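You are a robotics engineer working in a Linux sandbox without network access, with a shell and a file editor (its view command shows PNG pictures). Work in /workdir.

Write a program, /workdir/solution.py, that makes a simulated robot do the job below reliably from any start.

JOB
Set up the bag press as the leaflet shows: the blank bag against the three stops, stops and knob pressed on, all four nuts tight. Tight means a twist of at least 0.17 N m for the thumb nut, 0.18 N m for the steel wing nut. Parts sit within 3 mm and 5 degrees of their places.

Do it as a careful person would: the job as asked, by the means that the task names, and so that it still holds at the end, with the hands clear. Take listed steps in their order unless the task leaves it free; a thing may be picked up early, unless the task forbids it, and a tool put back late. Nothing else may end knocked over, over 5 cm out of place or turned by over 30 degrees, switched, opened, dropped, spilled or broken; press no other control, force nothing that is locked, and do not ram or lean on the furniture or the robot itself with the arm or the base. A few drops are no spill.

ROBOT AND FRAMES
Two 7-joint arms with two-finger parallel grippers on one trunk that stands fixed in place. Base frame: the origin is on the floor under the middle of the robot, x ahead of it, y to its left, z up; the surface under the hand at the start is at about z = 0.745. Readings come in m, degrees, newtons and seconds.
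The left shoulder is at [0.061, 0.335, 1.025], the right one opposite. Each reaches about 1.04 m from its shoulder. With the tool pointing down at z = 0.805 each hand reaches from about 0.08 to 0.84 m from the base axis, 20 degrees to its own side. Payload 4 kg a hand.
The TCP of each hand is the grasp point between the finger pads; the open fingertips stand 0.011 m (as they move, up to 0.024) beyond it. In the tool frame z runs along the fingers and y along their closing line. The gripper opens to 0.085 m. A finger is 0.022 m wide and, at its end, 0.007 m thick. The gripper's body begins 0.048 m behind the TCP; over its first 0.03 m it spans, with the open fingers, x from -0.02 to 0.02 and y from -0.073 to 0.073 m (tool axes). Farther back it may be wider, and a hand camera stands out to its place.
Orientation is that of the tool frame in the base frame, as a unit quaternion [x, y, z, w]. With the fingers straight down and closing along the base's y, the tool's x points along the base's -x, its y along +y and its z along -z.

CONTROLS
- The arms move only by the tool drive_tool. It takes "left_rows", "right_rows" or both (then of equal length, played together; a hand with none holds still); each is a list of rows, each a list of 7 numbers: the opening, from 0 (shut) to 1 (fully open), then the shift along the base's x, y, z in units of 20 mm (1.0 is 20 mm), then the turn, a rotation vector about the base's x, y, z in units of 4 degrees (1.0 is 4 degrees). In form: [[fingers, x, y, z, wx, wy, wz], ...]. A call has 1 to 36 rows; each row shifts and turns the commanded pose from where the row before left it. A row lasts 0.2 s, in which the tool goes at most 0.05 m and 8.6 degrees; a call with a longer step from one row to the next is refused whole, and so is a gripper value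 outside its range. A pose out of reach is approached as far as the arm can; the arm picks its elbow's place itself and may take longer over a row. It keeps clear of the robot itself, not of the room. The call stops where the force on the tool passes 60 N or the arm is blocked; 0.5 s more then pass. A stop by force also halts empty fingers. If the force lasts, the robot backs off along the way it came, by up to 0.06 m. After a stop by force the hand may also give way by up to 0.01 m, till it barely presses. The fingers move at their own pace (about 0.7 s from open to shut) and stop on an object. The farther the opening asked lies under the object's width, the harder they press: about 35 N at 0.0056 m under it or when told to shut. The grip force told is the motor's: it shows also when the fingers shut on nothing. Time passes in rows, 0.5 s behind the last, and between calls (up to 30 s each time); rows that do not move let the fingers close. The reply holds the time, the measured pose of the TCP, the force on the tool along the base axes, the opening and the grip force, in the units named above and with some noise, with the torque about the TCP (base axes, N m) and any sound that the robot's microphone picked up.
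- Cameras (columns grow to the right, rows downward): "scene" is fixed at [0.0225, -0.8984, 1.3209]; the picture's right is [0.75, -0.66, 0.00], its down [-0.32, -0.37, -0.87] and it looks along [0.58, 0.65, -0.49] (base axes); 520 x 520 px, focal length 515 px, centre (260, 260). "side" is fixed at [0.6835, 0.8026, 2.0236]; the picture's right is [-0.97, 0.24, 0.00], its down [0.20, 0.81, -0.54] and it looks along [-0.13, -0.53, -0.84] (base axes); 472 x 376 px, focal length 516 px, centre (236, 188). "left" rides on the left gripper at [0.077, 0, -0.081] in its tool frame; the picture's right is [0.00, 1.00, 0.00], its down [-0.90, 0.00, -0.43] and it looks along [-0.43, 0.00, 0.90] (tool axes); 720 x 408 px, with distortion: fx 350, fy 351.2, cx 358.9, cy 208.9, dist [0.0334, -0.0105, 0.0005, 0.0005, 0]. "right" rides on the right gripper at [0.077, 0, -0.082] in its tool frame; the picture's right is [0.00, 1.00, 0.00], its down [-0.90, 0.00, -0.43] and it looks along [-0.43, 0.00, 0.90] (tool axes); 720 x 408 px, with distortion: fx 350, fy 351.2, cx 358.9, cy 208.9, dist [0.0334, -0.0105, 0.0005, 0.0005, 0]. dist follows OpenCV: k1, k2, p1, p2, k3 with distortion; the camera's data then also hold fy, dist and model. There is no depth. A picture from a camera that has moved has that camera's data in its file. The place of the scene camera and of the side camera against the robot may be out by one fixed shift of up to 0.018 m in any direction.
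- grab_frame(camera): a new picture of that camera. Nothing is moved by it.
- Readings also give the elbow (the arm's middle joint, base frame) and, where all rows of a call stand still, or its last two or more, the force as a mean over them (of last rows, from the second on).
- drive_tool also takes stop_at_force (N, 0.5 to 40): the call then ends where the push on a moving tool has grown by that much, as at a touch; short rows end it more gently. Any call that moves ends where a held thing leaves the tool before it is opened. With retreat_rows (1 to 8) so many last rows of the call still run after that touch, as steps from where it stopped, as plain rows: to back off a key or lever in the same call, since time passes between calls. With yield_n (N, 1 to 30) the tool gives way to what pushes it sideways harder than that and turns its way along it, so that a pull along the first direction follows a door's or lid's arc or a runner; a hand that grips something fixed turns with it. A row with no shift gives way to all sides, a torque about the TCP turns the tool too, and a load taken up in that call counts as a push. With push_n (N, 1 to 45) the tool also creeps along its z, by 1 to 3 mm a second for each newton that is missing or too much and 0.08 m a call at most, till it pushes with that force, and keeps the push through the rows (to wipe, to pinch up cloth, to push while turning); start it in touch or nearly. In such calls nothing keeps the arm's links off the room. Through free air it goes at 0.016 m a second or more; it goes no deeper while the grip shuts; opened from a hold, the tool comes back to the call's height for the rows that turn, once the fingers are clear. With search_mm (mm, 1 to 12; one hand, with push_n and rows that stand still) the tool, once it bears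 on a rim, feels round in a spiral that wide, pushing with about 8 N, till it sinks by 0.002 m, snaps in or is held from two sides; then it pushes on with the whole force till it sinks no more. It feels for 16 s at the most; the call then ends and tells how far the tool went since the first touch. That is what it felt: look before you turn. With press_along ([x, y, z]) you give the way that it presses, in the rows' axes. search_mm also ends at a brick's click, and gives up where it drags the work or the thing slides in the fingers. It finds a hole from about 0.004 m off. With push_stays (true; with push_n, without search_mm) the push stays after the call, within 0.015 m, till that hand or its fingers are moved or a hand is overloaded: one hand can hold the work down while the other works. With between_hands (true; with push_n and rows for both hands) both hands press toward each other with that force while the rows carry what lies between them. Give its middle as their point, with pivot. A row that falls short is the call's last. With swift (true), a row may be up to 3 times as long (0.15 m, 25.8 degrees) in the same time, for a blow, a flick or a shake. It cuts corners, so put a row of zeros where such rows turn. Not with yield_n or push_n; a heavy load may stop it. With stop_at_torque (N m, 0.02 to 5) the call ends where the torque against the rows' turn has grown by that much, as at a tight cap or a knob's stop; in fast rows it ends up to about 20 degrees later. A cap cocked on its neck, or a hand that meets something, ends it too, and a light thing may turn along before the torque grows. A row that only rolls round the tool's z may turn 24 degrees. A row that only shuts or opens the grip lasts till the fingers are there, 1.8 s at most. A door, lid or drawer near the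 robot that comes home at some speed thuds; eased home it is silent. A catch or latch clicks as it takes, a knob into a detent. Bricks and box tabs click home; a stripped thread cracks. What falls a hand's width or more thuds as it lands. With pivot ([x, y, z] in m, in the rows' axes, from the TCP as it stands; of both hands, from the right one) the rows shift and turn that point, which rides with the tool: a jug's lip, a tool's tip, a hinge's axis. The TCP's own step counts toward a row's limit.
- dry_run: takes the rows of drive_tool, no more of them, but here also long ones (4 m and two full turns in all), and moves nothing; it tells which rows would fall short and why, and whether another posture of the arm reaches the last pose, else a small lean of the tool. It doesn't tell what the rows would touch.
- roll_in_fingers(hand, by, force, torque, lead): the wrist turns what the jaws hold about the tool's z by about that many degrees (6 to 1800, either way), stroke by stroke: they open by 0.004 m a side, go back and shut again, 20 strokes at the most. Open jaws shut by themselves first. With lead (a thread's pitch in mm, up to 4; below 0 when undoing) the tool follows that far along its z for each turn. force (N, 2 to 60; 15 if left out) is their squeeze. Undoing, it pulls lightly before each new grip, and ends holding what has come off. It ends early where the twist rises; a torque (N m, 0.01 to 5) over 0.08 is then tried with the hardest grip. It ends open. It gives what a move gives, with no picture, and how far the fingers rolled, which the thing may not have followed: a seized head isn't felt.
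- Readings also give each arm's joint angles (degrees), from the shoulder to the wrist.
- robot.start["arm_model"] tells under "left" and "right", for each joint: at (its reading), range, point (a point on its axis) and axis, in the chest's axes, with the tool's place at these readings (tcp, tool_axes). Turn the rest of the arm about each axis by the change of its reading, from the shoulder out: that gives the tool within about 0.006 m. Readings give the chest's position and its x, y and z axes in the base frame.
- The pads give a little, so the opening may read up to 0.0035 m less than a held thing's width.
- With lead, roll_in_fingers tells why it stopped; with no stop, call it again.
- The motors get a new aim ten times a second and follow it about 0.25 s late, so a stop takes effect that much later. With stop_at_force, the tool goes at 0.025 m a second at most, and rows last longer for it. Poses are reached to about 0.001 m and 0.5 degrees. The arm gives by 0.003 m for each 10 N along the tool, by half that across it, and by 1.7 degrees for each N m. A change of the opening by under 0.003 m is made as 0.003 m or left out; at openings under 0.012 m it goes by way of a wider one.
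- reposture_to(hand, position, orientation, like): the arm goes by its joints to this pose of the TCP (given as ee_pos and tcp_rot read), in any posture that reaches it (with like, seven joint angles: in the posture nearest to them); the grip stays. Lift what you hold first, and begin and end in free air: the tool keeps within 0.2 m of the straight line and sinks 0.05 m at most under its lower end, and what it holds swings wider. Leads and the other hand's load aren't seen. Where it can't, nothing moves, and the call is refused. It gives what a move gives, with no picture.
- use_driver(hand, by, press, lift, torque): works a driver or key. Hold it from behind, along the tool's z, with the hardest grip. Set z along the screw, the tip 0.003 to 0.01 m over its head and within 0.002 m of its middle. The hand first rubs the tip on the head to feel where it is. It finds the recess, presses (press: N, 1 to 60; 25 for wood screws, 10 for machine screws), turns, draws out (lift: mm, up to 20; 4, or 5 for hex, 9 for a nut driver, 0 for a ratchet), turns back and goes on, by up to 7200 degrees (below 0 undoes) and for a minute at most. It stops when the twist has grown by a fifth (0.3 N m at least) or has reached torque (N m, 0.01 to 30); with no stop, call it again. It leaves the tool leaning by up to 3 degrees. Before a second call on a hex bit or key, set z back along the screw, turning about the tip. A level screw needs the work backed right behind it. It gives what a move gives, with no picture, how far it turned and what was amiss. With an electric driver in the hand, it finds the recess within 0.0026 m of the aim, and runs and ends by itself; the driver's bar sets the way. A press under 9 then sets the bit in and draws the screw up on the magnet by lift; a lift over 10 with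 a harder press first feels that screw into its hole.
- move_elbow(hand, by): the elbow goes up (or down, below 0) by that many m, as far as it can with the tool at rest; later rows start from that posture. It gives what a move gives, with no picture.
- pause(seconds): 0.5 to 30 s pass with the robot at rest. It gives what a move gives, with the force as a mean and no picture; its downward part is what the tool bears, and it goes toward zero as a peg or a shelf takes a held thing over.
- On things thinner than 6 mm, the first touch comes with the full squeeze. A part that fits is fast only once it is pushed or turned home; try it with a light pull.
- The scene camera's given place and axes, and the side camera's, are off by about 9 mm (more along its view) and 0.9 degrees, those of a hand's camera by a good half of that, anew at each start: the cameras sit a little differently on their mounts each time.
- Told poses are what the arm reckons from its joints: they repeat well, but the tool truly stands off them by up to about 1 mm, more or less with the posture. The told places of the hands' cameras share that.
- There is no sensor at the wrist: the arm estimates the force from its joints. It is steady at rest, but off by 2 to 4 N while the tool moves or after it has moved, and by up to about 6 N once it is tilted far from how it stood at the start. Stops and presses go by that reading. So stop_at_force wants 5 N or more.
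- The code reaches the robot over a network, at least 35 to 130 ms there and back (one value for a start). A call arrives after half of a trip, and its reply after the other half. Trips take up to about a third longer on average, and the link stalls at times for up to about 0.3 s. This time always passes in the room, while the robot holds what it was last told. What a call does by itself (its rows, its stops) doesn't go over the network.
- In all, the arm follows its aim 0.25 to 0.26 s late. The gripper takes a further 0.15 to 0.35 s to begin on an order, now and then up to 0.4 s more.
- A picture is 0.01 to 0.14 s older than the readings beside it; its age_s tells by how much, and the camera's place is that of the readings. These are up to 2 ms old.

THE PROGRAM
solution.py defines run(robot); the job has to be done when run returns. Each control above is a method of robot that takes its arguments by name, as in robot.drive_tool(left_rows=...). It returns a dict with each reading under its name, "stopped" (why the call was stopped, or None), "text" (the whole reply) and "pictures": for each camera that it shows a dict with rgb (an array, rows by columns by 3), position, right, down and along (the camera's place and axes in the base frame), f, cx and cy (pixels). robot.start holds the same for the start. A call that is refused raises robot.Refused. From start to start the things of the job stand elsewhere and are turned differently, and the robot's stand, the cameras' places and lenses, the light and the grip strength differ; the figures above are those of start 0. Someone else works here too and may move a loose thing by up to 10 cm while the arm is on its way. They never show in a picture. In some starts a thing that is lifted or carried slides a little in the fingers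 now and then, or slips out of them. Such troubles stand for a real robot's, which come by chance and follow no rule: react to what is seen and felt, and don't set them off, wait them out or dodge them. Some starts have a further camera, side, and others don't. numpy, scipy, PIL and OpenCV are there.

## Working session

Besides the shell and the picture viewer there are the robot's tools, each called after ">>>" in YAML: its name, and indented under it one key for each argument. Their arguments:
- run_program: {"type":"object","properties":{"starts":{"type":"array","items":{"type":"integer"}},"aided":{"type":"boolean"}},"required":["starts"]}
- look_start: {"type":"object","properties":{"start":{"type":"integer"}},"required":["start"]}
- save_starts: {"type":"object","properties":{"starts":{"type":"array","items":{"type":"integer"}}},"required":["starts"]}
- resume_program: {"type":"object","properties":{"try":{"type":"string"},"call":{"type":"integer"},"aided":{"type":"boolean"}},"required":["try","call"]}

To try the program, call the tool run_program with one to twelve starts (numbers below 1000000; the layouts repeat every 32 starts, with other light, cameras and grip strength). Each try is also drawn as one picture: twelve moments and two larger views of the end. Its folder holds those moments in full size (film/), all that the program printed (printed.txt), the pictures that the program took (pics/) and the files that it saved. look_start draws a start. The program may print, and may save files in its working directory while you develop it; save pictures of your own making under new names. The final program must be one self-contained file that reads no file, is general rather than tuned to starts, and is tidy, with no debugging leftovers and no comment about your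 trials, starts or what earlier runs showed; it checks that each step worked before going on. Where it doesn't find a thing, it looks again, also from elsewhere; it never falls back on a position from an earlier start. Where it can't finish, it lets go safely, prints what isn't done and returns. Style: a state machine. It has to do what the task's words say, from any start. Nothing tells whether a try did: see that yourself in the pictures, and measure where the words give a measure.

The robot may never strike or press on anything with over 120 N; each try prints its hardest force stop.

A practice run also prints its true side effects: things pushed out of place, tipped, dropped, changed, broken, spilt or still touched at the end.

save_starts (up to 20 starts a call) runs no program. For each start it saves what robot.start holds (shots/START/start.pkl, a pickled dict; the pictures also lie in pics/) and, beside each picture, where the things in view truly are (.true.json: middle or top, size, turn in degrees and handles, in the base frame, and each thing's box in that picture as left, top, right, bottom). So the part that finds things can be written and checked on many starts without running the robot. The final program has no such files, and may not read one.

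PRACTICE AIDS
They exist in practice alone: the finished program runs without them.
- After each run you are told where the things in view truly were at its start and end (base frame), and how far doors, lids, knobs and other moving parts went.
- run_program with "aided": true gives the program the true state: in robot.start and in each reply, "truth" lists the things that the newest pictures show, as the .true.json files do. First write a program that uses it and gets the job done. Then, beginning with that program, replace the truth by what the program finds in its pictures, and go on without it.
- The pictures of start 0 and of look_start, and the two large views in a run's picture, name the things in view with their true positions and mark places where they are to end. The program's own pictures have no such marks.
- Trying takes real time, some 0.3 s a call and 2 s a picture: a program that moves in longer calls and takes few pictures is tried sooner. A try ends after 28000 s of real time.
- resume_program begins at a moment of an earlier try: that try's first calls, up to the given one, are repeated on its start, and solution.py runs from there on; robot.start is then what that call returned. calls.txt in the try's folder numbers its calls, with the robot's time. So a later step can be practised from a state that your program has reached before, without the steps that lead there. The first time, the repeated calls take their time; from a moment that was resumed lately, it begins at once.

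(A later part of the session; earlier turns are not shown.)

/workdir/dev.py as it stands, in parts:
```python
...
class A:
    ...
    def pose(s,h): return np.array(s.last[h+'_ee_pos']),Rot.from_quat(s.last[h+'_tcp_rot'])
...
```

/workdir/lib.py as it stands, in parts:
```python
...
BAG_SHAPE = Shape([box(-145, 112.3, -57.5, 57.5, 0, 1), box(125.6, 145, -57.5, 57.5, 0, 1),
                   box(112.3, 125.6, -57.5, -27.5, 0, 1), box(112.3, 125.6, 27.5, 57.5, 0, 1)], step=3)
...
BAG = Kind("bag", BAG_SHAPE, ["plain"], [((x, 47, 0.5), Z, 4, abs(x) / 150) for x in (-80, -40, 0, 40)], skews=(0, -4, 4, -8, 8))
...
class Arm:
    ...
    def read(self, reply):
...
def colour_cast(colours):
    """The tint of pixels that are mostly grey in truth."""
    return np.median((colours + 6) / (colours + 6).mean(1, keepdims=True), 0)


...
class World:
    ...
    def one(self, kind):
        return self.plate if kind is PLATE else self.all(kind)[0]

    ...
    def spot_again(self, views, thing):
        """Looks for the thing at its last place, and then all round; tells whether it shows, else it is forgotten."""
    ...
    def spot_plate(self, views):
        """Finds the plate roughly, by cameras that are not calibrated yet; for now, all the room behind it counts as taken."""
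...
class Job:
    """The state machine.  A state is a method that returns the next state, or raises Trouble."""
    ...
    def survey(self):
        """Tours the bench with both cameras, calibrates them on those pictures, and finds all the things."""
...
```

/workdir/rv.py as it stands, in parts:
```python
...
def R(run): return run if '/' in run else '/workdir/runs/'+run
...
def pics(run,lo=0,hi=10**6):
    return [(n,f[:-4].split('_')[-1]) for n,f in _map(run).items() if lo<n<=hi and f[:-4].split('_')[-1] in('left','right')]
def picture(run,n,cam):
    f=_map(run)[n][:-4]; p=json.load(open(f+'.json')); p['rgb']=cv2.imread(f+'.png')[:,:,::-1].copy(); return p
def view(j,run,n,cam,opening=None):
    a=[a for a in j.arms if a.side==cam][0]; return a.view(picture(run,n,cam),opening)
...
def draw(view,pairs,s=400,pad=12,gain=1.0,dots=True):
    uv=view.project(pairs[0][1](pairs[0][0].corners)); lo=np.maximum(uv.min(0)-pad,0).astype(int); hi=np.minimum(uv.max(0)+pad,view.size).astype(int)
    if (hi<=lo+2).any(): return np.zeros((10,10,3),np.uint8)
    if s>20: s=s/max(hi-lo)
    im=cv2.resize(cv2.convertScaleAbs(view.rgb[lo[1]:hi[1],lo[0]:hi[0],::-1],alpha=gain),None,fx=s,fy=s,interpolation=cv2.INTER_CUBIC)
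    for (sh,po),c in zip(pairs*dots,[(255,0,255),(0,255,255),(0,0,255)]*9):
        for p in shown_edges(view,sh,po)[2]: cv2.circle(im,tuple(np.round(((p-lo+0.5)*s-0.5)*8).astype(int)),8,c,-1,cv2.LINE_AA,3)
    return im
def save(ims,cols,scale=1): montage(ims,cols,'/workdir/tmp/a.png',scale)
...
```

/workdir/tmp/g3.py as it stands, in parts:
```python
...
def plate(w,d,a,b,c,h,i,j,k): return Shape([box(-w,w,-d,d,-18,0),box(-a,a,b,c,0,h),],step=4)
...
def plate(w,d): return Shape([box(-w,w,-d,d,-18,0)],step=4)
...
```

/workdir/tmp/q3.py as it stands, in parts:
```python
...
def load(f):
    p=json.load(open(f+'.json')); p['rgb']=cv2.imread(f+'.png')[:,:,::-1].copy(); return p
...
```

View /workdir/tmp/a.png

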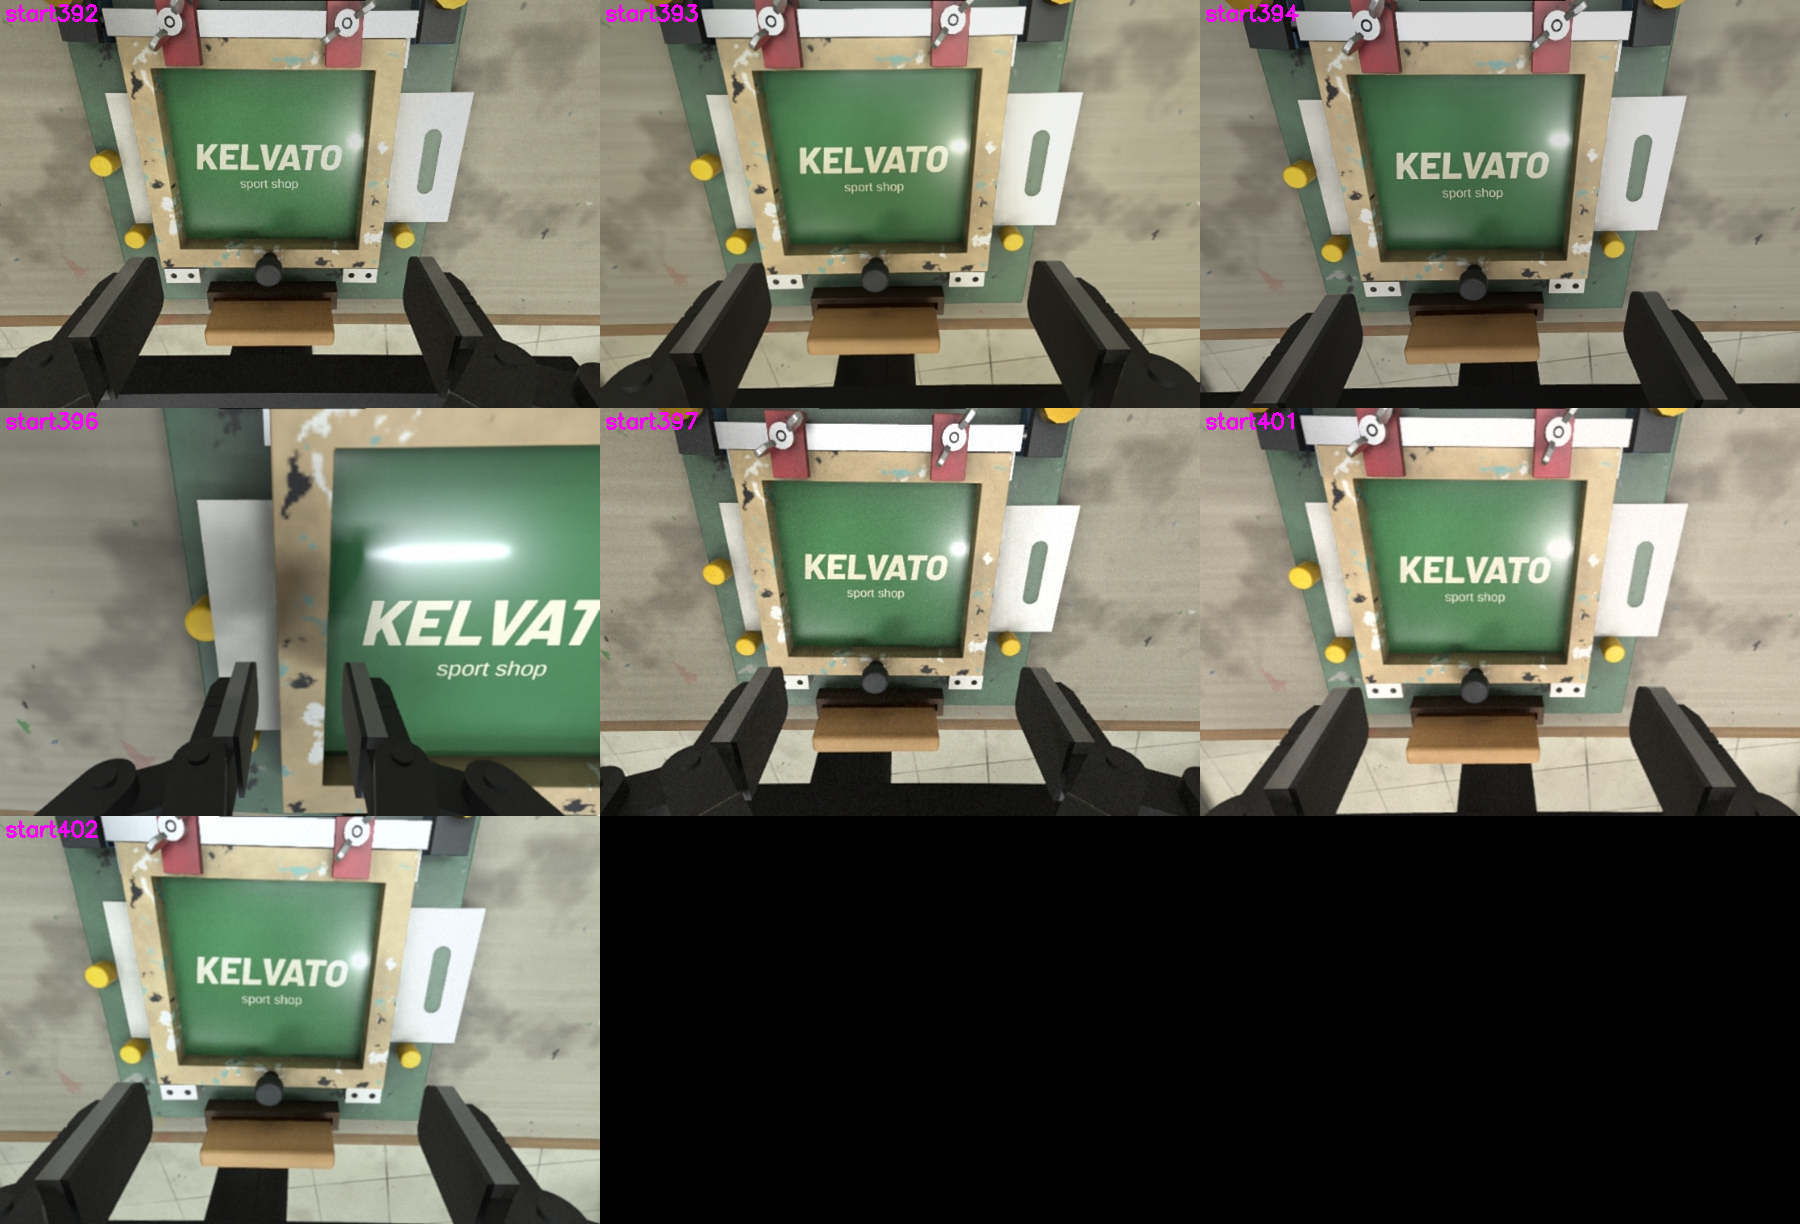

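```bash
cd /workdir && cat src/d_calib.py | sed -n 1,125p | grep -n "^def \|\"\"\"" ; cat src/e_find.py | sed -n 1,221p
```

```text
6:    """A level patch of the room, seen from straight above: rows run along x, columns along y."""
13:        """From (column, row) to the room."""
22:        """Each cell's place in the picture, and whether the picture shows it."""
33:def colour_cast(colours):
34:    """The tint of pixels that are mostly grey in truth."""
38:def mount_by_pads(arm, pictures, shifts):
39:    """The camera's mount as the open finger pads tell it; they alone stay sharp in the mean picture."""
50:def feature_tracks(views, level):
51:    """Spots that show in several pictures: for each sighting its picture, its spot and its pixel."""
79:def adjust_mount(views, mount, pivot):
80:    """Bundle adjustment: turns the mount about the pivot (camera's frame) till the pictures agree on level surfaces."""
116:def calibrate(arm, pictures):
117:    """Finds where the camera truly sits on the hand; tells whether the pads were made out."""


# ---------------------------------------------------------------- finding large things by their outlines

def edge_field(views, chart):
    """The slope field over the chart, averaged over the views."""
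    total, count = np.zeros(chart.shape, np.complex64), np.zeros(chart.shape, np.float32)
    fine = Chart(chart.low, chart.high, chart.z, chart.cell / 2)
    for view in views:
        pixels, covered = fine.pixels(view)
        field = slope_field(view.sample(pixels), covered)
        real, imaginary, weight = (cv2.GaussianBlur(a.astype(np.float32), (0, 0), 1)[::2, ::2] for a in (field.real, field.imag, covered))
        total += real + 1j * imaginary
        count += weight
    return total / (count + 0.3)


def outline_candidates(views, shape, resting, height, area, yaws, count):
    """Poses within the area at which the shape's edges at this height coincide with edges in the pictures."""
    points, tangents = resting(shape.points), shape.tangents @ resting.R.T
    rim = (np.abs(points[:, 2] - height) < 2.5 * MM) & (np.abs(tangents[:, 2]) < 0.2) & ~shape.smooth
    points, tangents = (a[rim, 0] + 1j * a[rim, 1] for a in (points, tangents))
    lengthwise = (tangents ** 2 * np.mean(tangents ** 2).conj()).real >= 0
    weights = np.where(lengthwise, lengthwise.sum(), (~lengthwise).sum()) ** -0.8
    border = int(np.abs(points).max() / area.cell) + 2
    chart = Chart(area.low - border * area.cell, area.high + border * area.cell, area.z + height, area.cell)
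    size = [fft.next_fast_len(n) for n in chart.shape]
    spectrum = fft.fft2(edge_field(views, chart), size)
    best, best_yaw = np.zeros(area.shape, np.float32), np.zeros(area.shape)
    for yaw in yaws:
        spin = np.exp(1j * np.radians(yaw))
        cells = points * spin / chart.cell
        template = np.zeros(size, np.complex64)
        np.add.at(template, (np.round(cells.real).astype(int), np.round(cells.imag).astype(int)), weights * (tangents * spin) ** 2)
        match = fft.ifft2(spectrum * fft.fft2(template).conj()).real[border:border + area.shape[0], border:border + area.shape[1]]
        best_yaw[match > best] = yaw
        best = np.maximum(best, match)
    return [placed(*area.grid[row, column], best_yaw[row, column]) @ resting for row, column in peaks(best, 3, 0)[:count]]


def level_shifts(reach, step):
    steps = np.linspace(-reach, reach, 2 * round(reach / step) + 1)
    return np.stack(np.meshgrid(steps, steps, 0), -1).reshape(-1, 3)


def slid_onto_edges(views, shapes, pose, reach):
    """The pose, slid level to where the shapes' edges are best borne out; parallel edges mislead a plain fit."""
    shifts = level_shifts(reach, max(0.6 * MM, reach / 22))
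    merit = -0.04 * np.linalg.norm(shifts, axis=1) / reach
    for shape in shapes:
        good, total = 0.0, 10.0
        for view in views:
            index, points, _, normals = shown_edges(view, shape, pose)
            for few in (slice(first, first + 100) for first in range(0, len(index), 100)):
                slopes = view.sample(view.project(points[few] + shifts[:, None]), view.slopes()) @ (1, 1j)
                good += np.maximum(-(slopes * (normals[few] @ (-1j, 1)) ** 2).real, 0) @ shape.weights[index[few]]
            total += shape.weights[index].sum()
        merit += good / total
    return pose.shifted(shifts[merit.argmax()])


def centred_on_pins(views, pins, pose):
    """The pose, slid onto these pins, and how well they show: by their tops if those shine, else by their outlines."""
    shifts, shines = level_shifts(2.4 * MM, 0.15 * MM), []
    for view, piece in itertools.product(views, pins.pieces):
        rim = piece[piece[:, 2] == piece[:, 2].max()]
        if view.sees(pose(rim)).all():
            rings = [pose(rim + by * unit(rim - rim.mean(0))) + shifts[:, None] for by in (-0.3 * MM, 0.8 * MM)]
            inner, outer = (np.log(view.sample(view.project(ring)).mean(2) + 20) for ring in rings)
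            shines.append(np.tanh((inner - outer) / 0.25).mean(1))
    shine = np.mean(shines or [[0]], 0)
    if shine.max() > 0.7:
        return pose.shifted(shifts[shine.argmax()]), shine.max()
    fits = [fit(views, pins, pose.shifted(shift), (1, 1, 0.02, 0.01, 0.01, 0.01), (2, 2)) for shift in level_shifts(1.5 * MM, 1.5 * MM)]
    return max(((pose, edge_score(views, pins, pose)) for pose in fits), key=lambda pair: pair[1])


def colour_peak(views, tone, chart, size):
    """The middle of the square of this size that shows most of the colour."""
    total, count = np.zeros(chart.shape, np.float32), np.full(chart.shape, 1e-3, np.float32)
    for view in views:
        pixels, covered = chart.pixels(view)
        total += view.sample(pixels, view.likeness(tone)) * covered
        count += covered
    share = cv2.blur(total / count, (round(size / chart.cell),) * 2, borderType=cv2.BORDER_CONSTANT)
    return chart.grid[np.unravel_index(share.argmax(), share.shape)]


def peaks(image, apart, least):
    """(row, column) of the local maxima, the highest first."""
    found = np.argwhere((image == cv2.dilate(image, np.ones((2 * apart + 1,) * 2, np.uint8))) & (image > least))
    return found[np.argsort(-image[tuple(found.T)])]


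# ---------------------------------------------------------------- rating a supposed thing

def facing(view, shape, pose, points, normals):
    """Which of the shape's surface points the view shows well."""
    eye = pose.inv(view.pose.p)
    shown = (unit(eye - points) * normals).sum(1) > 0.3
    shown[shown] = view.sees(pose(points[shown])) & ~shape.hides(points[shown], eye)
    return shown


def colour_score(views, kind, pose):
    """The share of the thing's visible surface that has its colour."""
    likeness = [np.zeros(1)]
    for view in views:
        for tone, points, normals in kind.spots:
            shown = facing(view, kind.shape, pose, points, normals)
            if shown.any():
                likeness.append(view.sample(view.project(pose(points[shown]))[None], view.likeness(tone))[0])
    return np.concatenate(likeness).mean() / 255


def hole_score(views, shape, pose):
    """From 1 where the holes that should show do so, to -1 where they don't."""
    votes = []
    for view in views:
        for centre, normal, radius in shape.marks:
            if facing(view, shape, pose, centre[None], normal[None])[0]:
                u = unit(np.cross(normal, (0.6, 0.7, 0.4)))
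                ring = np.array([turn(normal, a) @ u for a in range(0, 360, 45)]) * radius
                inner, outer = view.sample(view.project(pose(centre + [0.45 * ring, 1.55 * ring]))).sum(2) + 30
                votes.append(2 * ramp(np.median(outer) / inner.mean(), 1.05, 1.35) - 1)
    return sum(votes) / (len(votes) + 1)


def sighting(views, kind, pose):
    """A supposed thing, rated by how well the pictures bear it out: about 1 where it truly is."""
    good, total = edge_support(views, kind.shape, pose)
    thing = Thing(kind, pose, good / (total + 3) + 0.4 * colour_score(views, kind, pose) + 0.15 * hole_score(views, kind.shape, pose))
    thing.evidence = good
    return thing


# ---------------------------------------------------------------- finding small things by their colour

def colour_patches(views, chart, tones):
    """Places where a patch of a small part's colour, size and crispness shows: (strength, tone, place)."""
    blur = lambda image, size: cv2.GaussianBlur(image, (0, 0), size / chart.cell)
    total, count = np.zeros((len(tones) + 1,) + chart.shape, np.float32), np.full(chart.shape, 1e-3, np.float32)
    for view in views:
        pixels, covered = chart.pixels(view)
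        slope = slope_field(view.sample(pixels), covered)
        crispness = blur(np.abs(slope), 9 * MM) - np.hypot(blur(slope.real, 9 * MM), blur(slope.imag, 9 * MM))
        weight = blur(covered.astype(np.float32), 5 * MM) ** 4 * covered * (0.25 / np.linalg.norm(chart.grid - view.pose.p, axis=2)) ** 4
        total += np.array([crispness] + [view.sample(pixels, view.likeness(tone)) / np.float32(255) for tone in tones]) * weight
        count += weight
    crispness, *likenesses = total / count
    found = []
    for tone, likeness in zip(tones, likenesses):
        strength = (blur(likeness, 7 * MM) - blur(likeness, 25 * MM)) * ramp(crispness, 0.05, 0.25)
        found += [(strength[row, column], tone, chart.grid[row, column])
                  for row, column in peaks(strength, round(0.012 / chart.cell), 0.07)]
    return found


def nearest_views(views, place, count):
    """The nearest few views that show the place and its surroundings."""
    around = place + box(-15, 15, -15, 15, 0, 10) * MM
    showing = ([view for view in views if view.sees(around).mean() > 0.8]
               or [view for view in views if view.sees((around + place) / 2).mean() > 0.6]
               or [view for view in views if view.sees(around).mean() > 0.3])
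    return sorted(showing, key=lambda view: np.linalg.norm(view.pose.p - place))[:count]


def clearest_views(views, shape, pose, count):
    """The few views that show most of the shape from nearest."""
    points = pose(shape.points[::max(1, len(shape.points) // 60)])
    shares = np.array([view.sees(points).mean() for view in views])
    merits = shares / [np.linalg.norm(view.pose.p - pose(shape.centre)) for view in views]
    return [views[i] for i in np.argsort(-merits)[:count] if shares[i] > 0.15]


def silhouette_guesses(views, kind, place, restings):
    """For each way of resting, the turns and places at which the thing best covers its colour in the first view."""
    view = views[0]
    middle = view.project(place)
    half = int(view.focal[0] * (kind.shape.radius + 4 * MM) / ((place - view.pose.p) @ view.pose.R[:, 2]) * 1.2)
    roam = max(8, half // 2)
    origin = np.round(middle).astype(int) - half
    likeness = (view.likeness(kind.tone) / np.float32(255) - 0.4) * view.open_area
    likeness = cv2.getRectSubPix(likeness, (2 * (half + roam) + 1,) * 2, tuple(origin + half + 0.0))
    guesses = []
    for resting in restings:
        period = 360 // sum(angle_between(same.R @ resting.R[2], resting.R[2]) < 1 for same in kind.same)
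        tries = []
        for yaw in range(0, period, 15):
            pose = placed(*place[:2], 0, yaw) @ resting
            mask = view.silhouette(kind.shape, pose, origin, 2 * half + 1)
            _, cover, _, corner = cv2.minMaxLoc(cv2.matchTemplate(likeness, mask, cv2.TM_CCORR))
            centre = pose(kind.shape.centre)
            moved = view.on_level(view.project(centre) + corner - roam, centre[2])[0]
            tries.append((cover, pose.shifted(moved - centre)))
        covers = np.array([cover for cover, _ in tries])
        local = np.flatnonzero((covers >= np.roll(covers, 1)) & (covers >= np.roll(covers, -1)))
        guesses += [tries[i] for i in sorted(local, key=lambda i: -covers[i])[:4]]
    return sorted(guesses, key=lambda guess: -guess[0])


def edge_guesses(views, shape, place, restings):
    """The ways of resting in all their turns, each at the place near this one where its edges match best; the best come first."""
    shifts = level_shifts(0.018, 0.8 * MM) + np.outer(range(-6, 15, 4), Z)[:, None] * MM
    windows, guesses = [], []
    for view in views:
        middle, scale = np.round(view.project(place)), view.focal[0] / ((place - view.pose.p) @ view.pose.R[:, 2])
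        half, roam = int(scale * (shape.radius + 8 * MM) * 1.2), int(scale * 0.03)
        field = view.sample(middle + np.indices((2 * (half + roam) + 1,) * 2).T - half - roam, view.slopes())
        windows.append((middle - half, 2 * half + 1, cv2.GaussianBlur(field, (0, 0), scale * MM),
                        view.project(place + shifts) - middle + roam))
    for resting, yaw in itertools.product(restings, range(0, 360, 15)):
        pose, good, total = placed(*place[:2], 0, yaw) @ resting, 0.0, 10.0
        for view, (origin, size, field, offsets) in zip(views, windows):
            index, _, pixels, normals = shown_edges(view, shape, pose)
            template, cells = np.zeros((size, size), np.complex64), np.clip(np.round(pixels - origin).astype(int), 0, size - 1)
            np.add.at(template, (cells[:, 1], cells[:, 0]), (normals @ (1, -1j)) ** 2 * shape.weights[index])
            good += view.sample(offsets, cv2.matchTemplate(field, np.dstack([template.real, template.imag]), cv2.TM_CCORR))
            total += shape.weights[index].sum()
        guesses.append((good.max() / total ** 0.8, pose.shifted(shifts.reshape(-1, 3)[good.argmax()])))
    return [pose for _, pose in sorted(guesses, key=lambda guess: -guess[0])]
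```

```bash
cd /workdir && grep -n "BAG\|STOP" src/b_shapes.py; sed -n '/^def fit/,/^def [a-z_]*(/p' src/a_geom.py; grep -n "^def \|^class " src/a_geom.py; cat exp/devwrap.py; python3 - <<'EOF'
import re
L=open('/workdir/runs/063_start396/calls.txt').read().splitlines()
print('\n'.join(L[:60:1][i] for i in range(60) if 'grab' in L[i]))
print('\n'.join(L[536:570]))
EOF
```

```text
20:STOP_PINS = [(-135, 1.3), (-122, -68.2), (122, -68.2)]
24:PLATE_PINS = ([pin(x, y, 3, 9.2) for x, y in STOP_PINS]
37:STOP_SHAPE = Shape([lathe([(9, 0), (9, 18)])], [disc((0, 0, 0), -Z, 3)], fillet=1.45)
38:THREE_STOPS_SHAPE = Shape([lathe([(9, 0), (9, 18)], xy) for xy in STOP_PINS], fillet=1.45)
53:BAG_SHAPE = Shape([box(-145, 112.3, -57.5, 57.5, 0, 1), box(125.6, 145, -57.5, 57.5, 0, 1),
56:BAG_STAND_SHAPE = Shape([box(-70, 70, -10.6, 10.6, 0, 21)], step=2.5)
def fit(views, shape, pose, slack, reaches=(6, 4, 3, 2, 2), axes=np.eye(3), anchor=None):
    """Moves the shape onto the edges in the pictures.

    `slack` tells how far it may stray from the anchor: mm along the three axes, degrees about them.
    """
    anchor = anchor or pose
    stiffness = 1 / (np.array(slack, float) * np.r_[[MM] * 3, [np.pi / 180] * 3]) ** 2
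    for reach in reaches:
        centre = pose(shape.centre)
        rates, offsets, weights = [], [], []
        for view in views:
            index, points, pixels, normals = shown_edges(view, shape, pose)
            if len(index):
                offset, contrast = edge_offsets(view, pixels, normals, reach)
                rate = np.stack([((view.project(points + 1e-5 * a) - pixels) * normals).sum(1) for a in np.eye(3)], 1) / 1e-5
                rates.append(np.c_[rate @ axes, np.cross(points - centre, rate) @ axes])
                offsets.append(offset)
                weights.append(shape.weights[index] * contrast ** 2 / (contrast ** 2 + EDGE_CONTRAST ** 2))
        if not rates:
            break
        J, offset, weight = np.vstack(rates), np.concatenate(offsets), np.concatenate(weights)
        strayed = np.r_[(centre - anchor(shape.centre)) @ axes, np.radians(rotation_vector(pose.R @ anchor.R.T)) @ axes]
        step = np.zeros(6)
        for scale in reach * np.array([0.7, 0.4, 0.25, 0.25]):
            w = weight / (1 + ((offset - J @ step) / scale) ** 2) ** 2
            step = np.linalg.solve(J.T @ (J * w[:, None]) + np.diag(stiffness), J.T @ (w * offset) - stiffness * strayed)
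        pose = pose.turned(Rotation.from_rotvec(axes @ step[3:]).as_matrix(), centre).shifted(axes @ step[:3])
    return pose
33:def unit(v):
37:def turn(axis, degrees):
41:def rotation_vector(matrix):
45:def wrap(degrees, period=360.0):
49:def heading(v):
53:def angle_between(a, b):
57:def ramp(value, low, high):
61:class Pose:
95:def placed(x=0.0, y=0.0, z=0.0, yaw=0.0):
101:def box(x0, x1, y0, y1, z0, z1):
105:def lathe(profile, at=(0, 0), sides=24, axes=(0, 1, 2)):
114:def slab(outline, y0, y1):
119:def disc(centre, normal, radius):
123:class Shape:
209:def slope_field(image, covered):
216:class View:
354:def shown_edges(view, shape, pose):
364:def edge_offsets(view, pixels, normals, reach):
381:def edge_support(views, shape, pose):
394:def edge_score(views, shape, pose):
399:def fit(views, shape, pose, slack, reaches=(6, 4, 3, 2, 2), axes=np.eye(3), anchor=None):
import pickle,os,sys,json,time,io,traceback
_log=open('log.txt','w'); _S={'n':0,'t':0.0,'pic':0,'t0':time.time()}
def _f(x):
    if isinstance(x,np.ndarray): return '['+' '.join(_f(float(v)) for v in x.ravel())+']'
    if isinstance(x,(float,np.floating)): return f'{x:.1f}' if abs(x)>=2 else f'{x:.3f}'.rstrip('0').rstrip('.') or '0'
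    if isinstance(x,(tuple,list)): return '('+' '.join(_f(v) for v in x)+')'
    return str(x).replace('\n',' / ').replace('; the commanded pose is now the measured one','').replace('it sank and bears again, or is held from two sides','sank')
def log(*a): _log.write('   '+' '.join(_f(x) for x in a)+'\n'); _log.flush()
def log_miss(arm):
    if distance(arm.aim,arm.pose)>3.5*MM:
        t=arm.reply['text']; log('MISS',(arm.pose.p-arm.aim.p)/MM,rotation_vector(arm.pose.R@arm.aim.R.T),arm.force,t[t.index('chest axes'):].partition('\n')[2][:300])
def log_world(w):
    for t in w.things: log('  ',t.kind.name,w.plate.pose.inv(t.place)/MM,t.pose.yaw,t.pose.tilt,t.rating)
    log('plate',w.plate.pose.p,w.plate.pose.yaw,'hunches',[(r,k[0].tone,w.plate.pose.inv(p)[:2]/MM) for r,k,p in w.hunches])
def log_transfer(t):
    a,b=t.start@t.take,t.goal@t.hold
    log('transfer',t.arm.side,'final' if t.final else 'ROUGH' if t.rough else 'STAGE',t.cost,'w',t.width/MM,'pick',a.p,*yaw_and_lean(a.R),'put',b.p,*yaw_and_lean(b.R))
def show(tag,view,*pairs):
    uv=view.project(pairs[0][1](pairs[0][0].corners)); lo=np.maximum(uv.min(0)-40,0).astype(int); hi=np.minimum(uv.max(0)+40,view.size).astype(int)
    if (hi<=lo+2).any(): lo,hi=np.zeros(2,int),view.size
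    s=400/max(hi-lo); im=cv2.resize(np.ascontiguousarray(view.rgb[lo[1]:hi[1],lo[0]:hi[0],::-1]),None,fx=s,fy=s,interpolation=cv2.INTER_CUBIC)
    for sh,po in pairs:
        for p in shown_edges(view,sh,po)[2]: cv2.circle(im,tuple(np.round(((p-lo+0.5)*s-0.5)*8).astype(int)),8,(255,0,255),-1,cv2.LINE_AA,3)
    _S['pic']+=1; cv2.imwrite(f"v{_S['pic']:03d}_{tag}.jpg",im); log('pic',_S['pic'])if 0 else None
def snap(tag,arm):
    for cam in ('scene',arm.side):
        _S['pic']+=1; cv2.imwrite(f"v{_S['pic']:03d}_{tag}_{cam}.jpg",arm.robot.grab_frame(camera=cam)['pictures'][cam]['rgb'][:,:,::-1])
class _Counting:
    def __init__(s,r): s._r=r; s.start=r.start; s.Refused=r.Refused
    def __getattr__(s,name):
        def call(**kw):
            try: reply=getattr(s._r,name)(**kw)
            except s.Refused as e: log('REFUSED',name,str(e)[:300]); raise
            _S['n']+=1; _S['t']=reply.get('t',_S['t']); text=reply.get('text') or ''
            if name in('move_elbow','reposture_to'): log(name,kw.get('by'))
            if not reply.get('stopped') and ('measured one' in text or 'push_n' in kw): log('TEXT',[l for l in text.split('\n') if not l.startswith(('left','right','chest','t:'))])
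            if 'heard' in text: log('HEARD',text[text.index('heard'):].split('\n')[0])
            if reply.get('stopped') and not ({'stop_at_force','push_n','stop_at_torque'}&set(kw) and 'limit' not in reply['stopped'] and 'left' not in reply['stopped'][30:]): log('STOPPED',reply['stopped'][:250])
            return reply
        return call
_KINDS={k.name:k for k in list(globals().values()) if isinstance(k,Kind)}
_CLS={c.__name__:c for c in (Pose,Thing,World,Arm,Step,Transfer)}
def _pack(o,memo):
    if isinstance(o,Kind): return ('@kind',o.name)
    if isinstance(o,(Shape,_Counting)): return None
    if type(o).__name__ in _CLS:
        if id(o) not in memo: memo[id(o)]={'@cls':type(o).__name__}; memo[id(o)].update({k:_pack(v,memo) for k,v in vars(o).items() if k not in('reply','pins')})
        return memo[id(o)]
    if isinstance(o,(list,tuple)): return type(o)(_pack(v,memo) for v in o)
    return o
def _unpack(o,memo):
    if isinstance(o,tuple) and o and isinstance(o[0],str) and o[0]=='@kind': return _KINDS[o[1]]
    if isinstance(o,dict) and '@cls' in o:
        if id(o) not in memo:
            x=memo[id(o)]=object.__new__(_CLS[o['@cls']]); vars(x).update({k:_unpack(v,memo) for k,v in o.items() if k!='@cls'})
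            if isinstance(x,Thing): x.shape=x.kind.shape
        return memo[id(o)]
    if isinstance(o,(list,tuple)): return type(o)(_unpack(v,memo) for v in o)
    return o
def _wrap(name,f):
    def state(self):
        if name in('choose','fasten','carry','seat','check','align_bag'):
            memo={}; pickle.dump((name,{k:_pack(v,memo) for k,v in vars(self).items()}),open(f"ck_{_S['n']:04d}.pkl",'wb'))
        _log.write(f"{name} {self.steps[0].kind.name if self.steps else ''} #{_S['n']} t{_S['t']:.0f} v{_S['pic']+1} {self.arm.side if self.arm else ''}\n"); _log.flush()
        if name=='choose' and len(self.steps)<=CONF.get('until',-1): return None
        if time.time()-_S['t0']>CONF.get('real',3600): log('OUT OF TIME'); return None
        try: return f(self)
        except Trouble as e:
            log('TROUBLE',e); _S['troubles']=_S.get('troubles',0)+1
            if _S['troubles']>=CONF.get('troubles',99): return None
            raise
    return state
for _n in 'find_plate survey choose follow_hunch search search_nearby inspect plan sight_bar grasp carry set_down seat lay_bag fasten press screw_thumb_nut screw_wing_nut align_bag nudge_bag check recheck_bag track_plate recover give_up finish'.split():
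    setattr(Job,_n,_wrap(_n,getattr(Job,_n)))
CONF=json.load(open('/workdir/tmp/conf.json')); HOOK=None
def run(robot):
    r=_Counting(robot); t0=time.time()
    if robot.start['t']>1 and CONF.get('resume'):
        found=[]
        for ck in CONF['resume']:
            name,d=pickle.load(open(ck,'rb'))
            found.append((sum(np.linalg.norm(a['pose']['p']-np.array(robot.start[a['side']+'_ee_pos'])) for a in d['arms']) if 'left_ee_pos' in robot.start else 0,ck,name,d))
        _,ck,name,d=min(found,key=lambda f:f[0]); memo={}
        job=object.__new__(Job); vars(job).update({k:_unpack(v,memo) for k,v in d.items()}); job.robot=r; _S['n']=int(ck[-8:-4]); log('resumed',ck)
        for a in job.arms: a.robot=r; a.reply=robot.start; 'left_ee_pos' in robot.start and setattr(a,'joints',np.array(robot.start[a.side+'_joint angles']))
        if 'left_ee_pos' not in robot.start:
            rep=r.pause(seconds=.5)
            for a in job.arms: a.read(rep)
        fresh=leaflet_steps(); fresh=fresh[len(fresh)-len(job.steps):]
        job.steps=fresh if not CONF.get('keep_steps') else job.steps
        first=getattr(job,CONF.get('state') or name)
    else: job=Job(r); first=job.find_plate
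    if CONF.get('only'): job.steps=[s for s in job.steps if s.kind.name in CONF['only']]
    try:
        if HOOK: first=HOOK(job) or first
        if first!='end': job.run(first)
    except Exception: log(traceback.format_exc()); raise
    finally: print('left',len(job.steps),'t',round(_S['t']),'real',round(time.time()-t0),'calls',_S['n'])
2 8.3 s grab_frame
4 16.7 s grab_frame
6 21.2 s grab_frame
8 24.6 s grab_frame
10 27.2 s grab_frame
12 30.9 s grab_frame
14 35.3 s grab_frame
16 39.1 s grab_frame
18 41.4 s grab_frame
20 45.4 s grab_frame
23 57.0 s grab_frame
25 59.3 s grab_frame
27 62.9 s grab_frame
29 65.0 s grab_frame
31 67.0 s grab_frame
33 70.4 s grab_frame
35 74.9 s grab_frame
37 79.2 s grab_frame
39 111.9 s grab_frame
41 114.0 s grab_frame
43 147.9 s grab_frame
45 150.0 s grab_frame
47 156.2 s grab_frame
49 157.6 s grab_frame
51 160.5 s grab_frame
58 174.2 s grab_frame
60 175.6 s grab_frame
537 1038.7 s move_elbow
538 1039.1 s grab_frame
539 1040.1 s drive_tool
540 1040.5 s grab_frame
541 1046.7 s drive_tool
542 1052.9 s drive_tool
543 1053.2 s grab_frame
544 1054.2 s drive_tool
545 1054.6 s grab_frame
546 1058.4 s drive_tool
547 1058.8 s grab_frame
548 1059.6 s drive_tool
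549 1061.4 s drive_tool
550 1062.5 s drive_tool
551 1064.6 s drive_tool
552 1069.0 s drive_tool
553 1070.3 s drive_tool
554 1071.1 s drive_tool
555 1071.9 s drive_tool
556 1072.6 s drive_tool
557 1073.4 s drive_tool
558 1074.2 s drive_tool
559 1076.5 s drive_tool
560 1077.7 s drive_tool
561 1082.5 s drive_tool
562 1085.4 s drive_tool
563 1088.7 s drive_tool
564 1089.1 s grab_frame
565 1090.2 s drive_tool
566 1090.6 s grab_frame
567 1094.0 s drive_tool
568 1094.3 s grab_frame
569 1095.3 s drive_tool
570 1095.7 s grab_frame
```

```bash
cd /workdir && sed -n 116,125p src/d_calib.py && cat > tmp/rec396.py <<'EOF'
from rv import *
run='063_start396'
P=pics(run)
def start_pic(cam):
    f=f'/workdir/runs/{run}/pics/000_{cam}'; return None
print(P[:22]); print(sorted(os.listdir(R(run)+'/pics'))[:6])
print(json.load(open(glob.glob(R(run)+'/pics/000_left*.json')[0])).keys())
EOF
./py tmp/rec396.py; ls shots | tr '\n' ' '
```

```text
def calibrate(arm, pictures):
    """Finds where the camera truly sits on the hand; tells whether the pads were made out."""
    for shifts in ((-10, -5, 0, 5, 10), (-3, 0, 3), (-6, -1.5, 1.5, 6)):
        arm.mount, score = mount_by_pads(arm, pictures, shifts)
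        if score > 0.7:
            break
    pivot = (arm.told_camera @ arm.mount).inv(np.zeros(3))
    arm.mount = adjust_mount([arm.view(p) for p in pictures], arm.mount, pivot)
    arm.mount, score = mount_by_pads(arm, pictures, [0])
    return score > 0.4
[(2, 'left'), (4, 'right'), (6, 'left'), (8, 'left'), (10, 'left'), (12, 'left'), (14, 'left'), (16, 'left'), (18, 'left'), (20, 'left'), (23, 'right'), (25, 'right'), (27, 'right'), (29, 'right'), (31, 'right'), (33, 'right'), (35, 'right'), (37, 'right'), (39, 'right'), (41, 'right'), (43, 'right'), (45, 'right')]
['000_left.json', '000_left.png', '000_right.json', '000_right.png', '000_scene.json', '000_scene.png']
dict_keys(['position', 'right', 'down', 'along', 'f', 'cx', 'cy', 'fy', 'dist', 'model', 'age_s'])
0 1 10 11 12 13 14 15 16 17 18 19 2 20 21 22 23 24 25 26 27 28 29 3 30 31 322 4 5 6 7 8 9 
```

>>> save_starts:
  starts: [396]

```text
shots/396: start.pkl, pics/000_scene.true.json, pics/000_right.true.json, pics/000_left.true.json, pics/000_side.true.json
```

```bash
cd /workdir && cat > tmp/rec396.py <<'EOF'
from rv import *
run='063_start396'
class Rb: start=pickle.load(open('/workdir/shots/396/start.pkl','rb')); Refused=Exception
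j=Job(Rb); w=j.world
pic=lambda n,c: picture(run,n,c)
views=[a.view(Rb.start['pictures'][a.side]) for a in j.arms]+[j.arms[0].view(pic(2,'left')),j.arms[1].view(pic(4,'right'))]
for v in views: v.grey=colour_cast(v.smooth[v.open_area>0][::50])
w.spot_plate(views)
j.tour=lambda arm,spots,span:[pic(n,c) for n,c in pics(run,5,37) if c==arm.side]
j.survey()
for t in w.things: print(t.kind.name,t.place,round(t.pose.yaw,1),round(t.rating,2))
print(w.plate.pose.p*1000,w.plate.pose.yaw)
import importlib
def _pack(o,memo):
    if isinstance(o,Kind): return ('@kind',o.name)
    if isinstance(o,Shape) or o is Rb or callable(o) and not isinstance(o,Pose): return None
    if type(o).__name__ in ('Pose','Thing','World','Arm','Step','Transfer'):
        if id(o) not in memo: memo[id(o)]={'@cls':type(o).__name__}; memo[id(o)].update({k:_pack(v,memo) for k,v in vars(o).items() if k not in('reply','pins')})
        return memo[id(o)]
    if isinstance(o,(list,tuple)): return type(o)(_pack(v,memo) for v in o)
    return o
memo={}; del j.tour
pickle.dump(('choose',{k:_pack(v,memo) for k,v in vars(j).items()}),open('/workdir/tmp/ck_0037.pkl','wb'))
bag=w.one(BAG); print('survey bag',bag.pose.p*1000)
V=[j.arms[0].view(pic(n,'left'),0.085) for n in (543,545)]
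w.spot_again(V,bag); print('again',bag.pose.p*1000,bag.pose.yaw,bag.pose.tilt,bag.rating)
v=j.arms[0].view(pic(547,'left'),0.014)
save([draw(x,[(BAG_SHAPE,bag.pose)],900,40) for x in V+[v]],2)
EOF
./py tmp/rec396.py; python3 -c "
import json
for t in json.load(open('/workdir/shots/396/pics/000_side.true.json'))[:40] if isinstance(json.load(open('/workdir/shots/396/pics/000_side.true.json')),list) else json.load(open('/workdir/shots/396/pics/000_side.true.json')).get('things',[]):
    if 'bag' in str(t): print(t)"
```

```text
plate's pins [ 0.56 -0.02  0.79] -90.0 0.0
leaflet's easel [ 0.83 -0.07  0.88] -89.9 0.0
bag's stand [0.7  0.29 0.76] -90.1 0.0
bag [0.7  0.29 0.82] -90.1 0.88
screen [0.48 0.29 0.77] 111.5 0.84
squeegee [ 0.78 -0.37  0.79] 169.7 0.9
holder [ 0.7  -0.34  0.76] -90.0 1.18
hinge bar [0.64 0.28 0.78] -89.8 0.89
knob [ 0.42 -0.41  0.77] 1.1 1.12
jaw [ 0.53 -0.38  0.76] -89.4 1.24
jaw [ 0.53 -0.44  0.76] -89.8 1.22
thumb nut [ 0.47 -0.24  0.76] -4.2 1.25
thumb nut [ 0.47 -0.3   0.76] 2.0 1.26
hinge block [ 0.61 -0.33  0.76] 139.1 1.3
keeper [ 0.63 -0.48  0.76] 48.7 1.28
stop [ 0.37 -0.28  0.76] -0.2 1.12
keeper [ 0.6  -0.39  0.76] 92.2 1.31
hinge block [ 0.59 -0.22  0.76] -54.2 1.3
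stop [ 0.41 -0.37  0.76] 3.7 1.06
stop [ 0.41 -0.31  0.76] -3.6 1.05
wing nut [ 0.47 -0.34  0.76] -14.6 0.93
rest [ 0.53 -0.25  0.76] -90.4 1.08
wing nut [ 0.54 -0.49  0.76] 125.8 0.88
[545.23 -28.56 772.  ] -90.01781559215003
survey bag [701.99 287.07 818.46]
again [703.32 290.84 816.5 ] -89.9734518723889 92.87872555169393 1.063072234773474
{'name': 'flat paper bag', 'centre': [0.704, 0.29, 0.815], 'size': [0.29, 0.115, 0.001], 'yaw': -90.0, 'tilt': 93, 'foot_top_z': [0.758, 0.873], 'box': [323, 112, 330, 173]}
```

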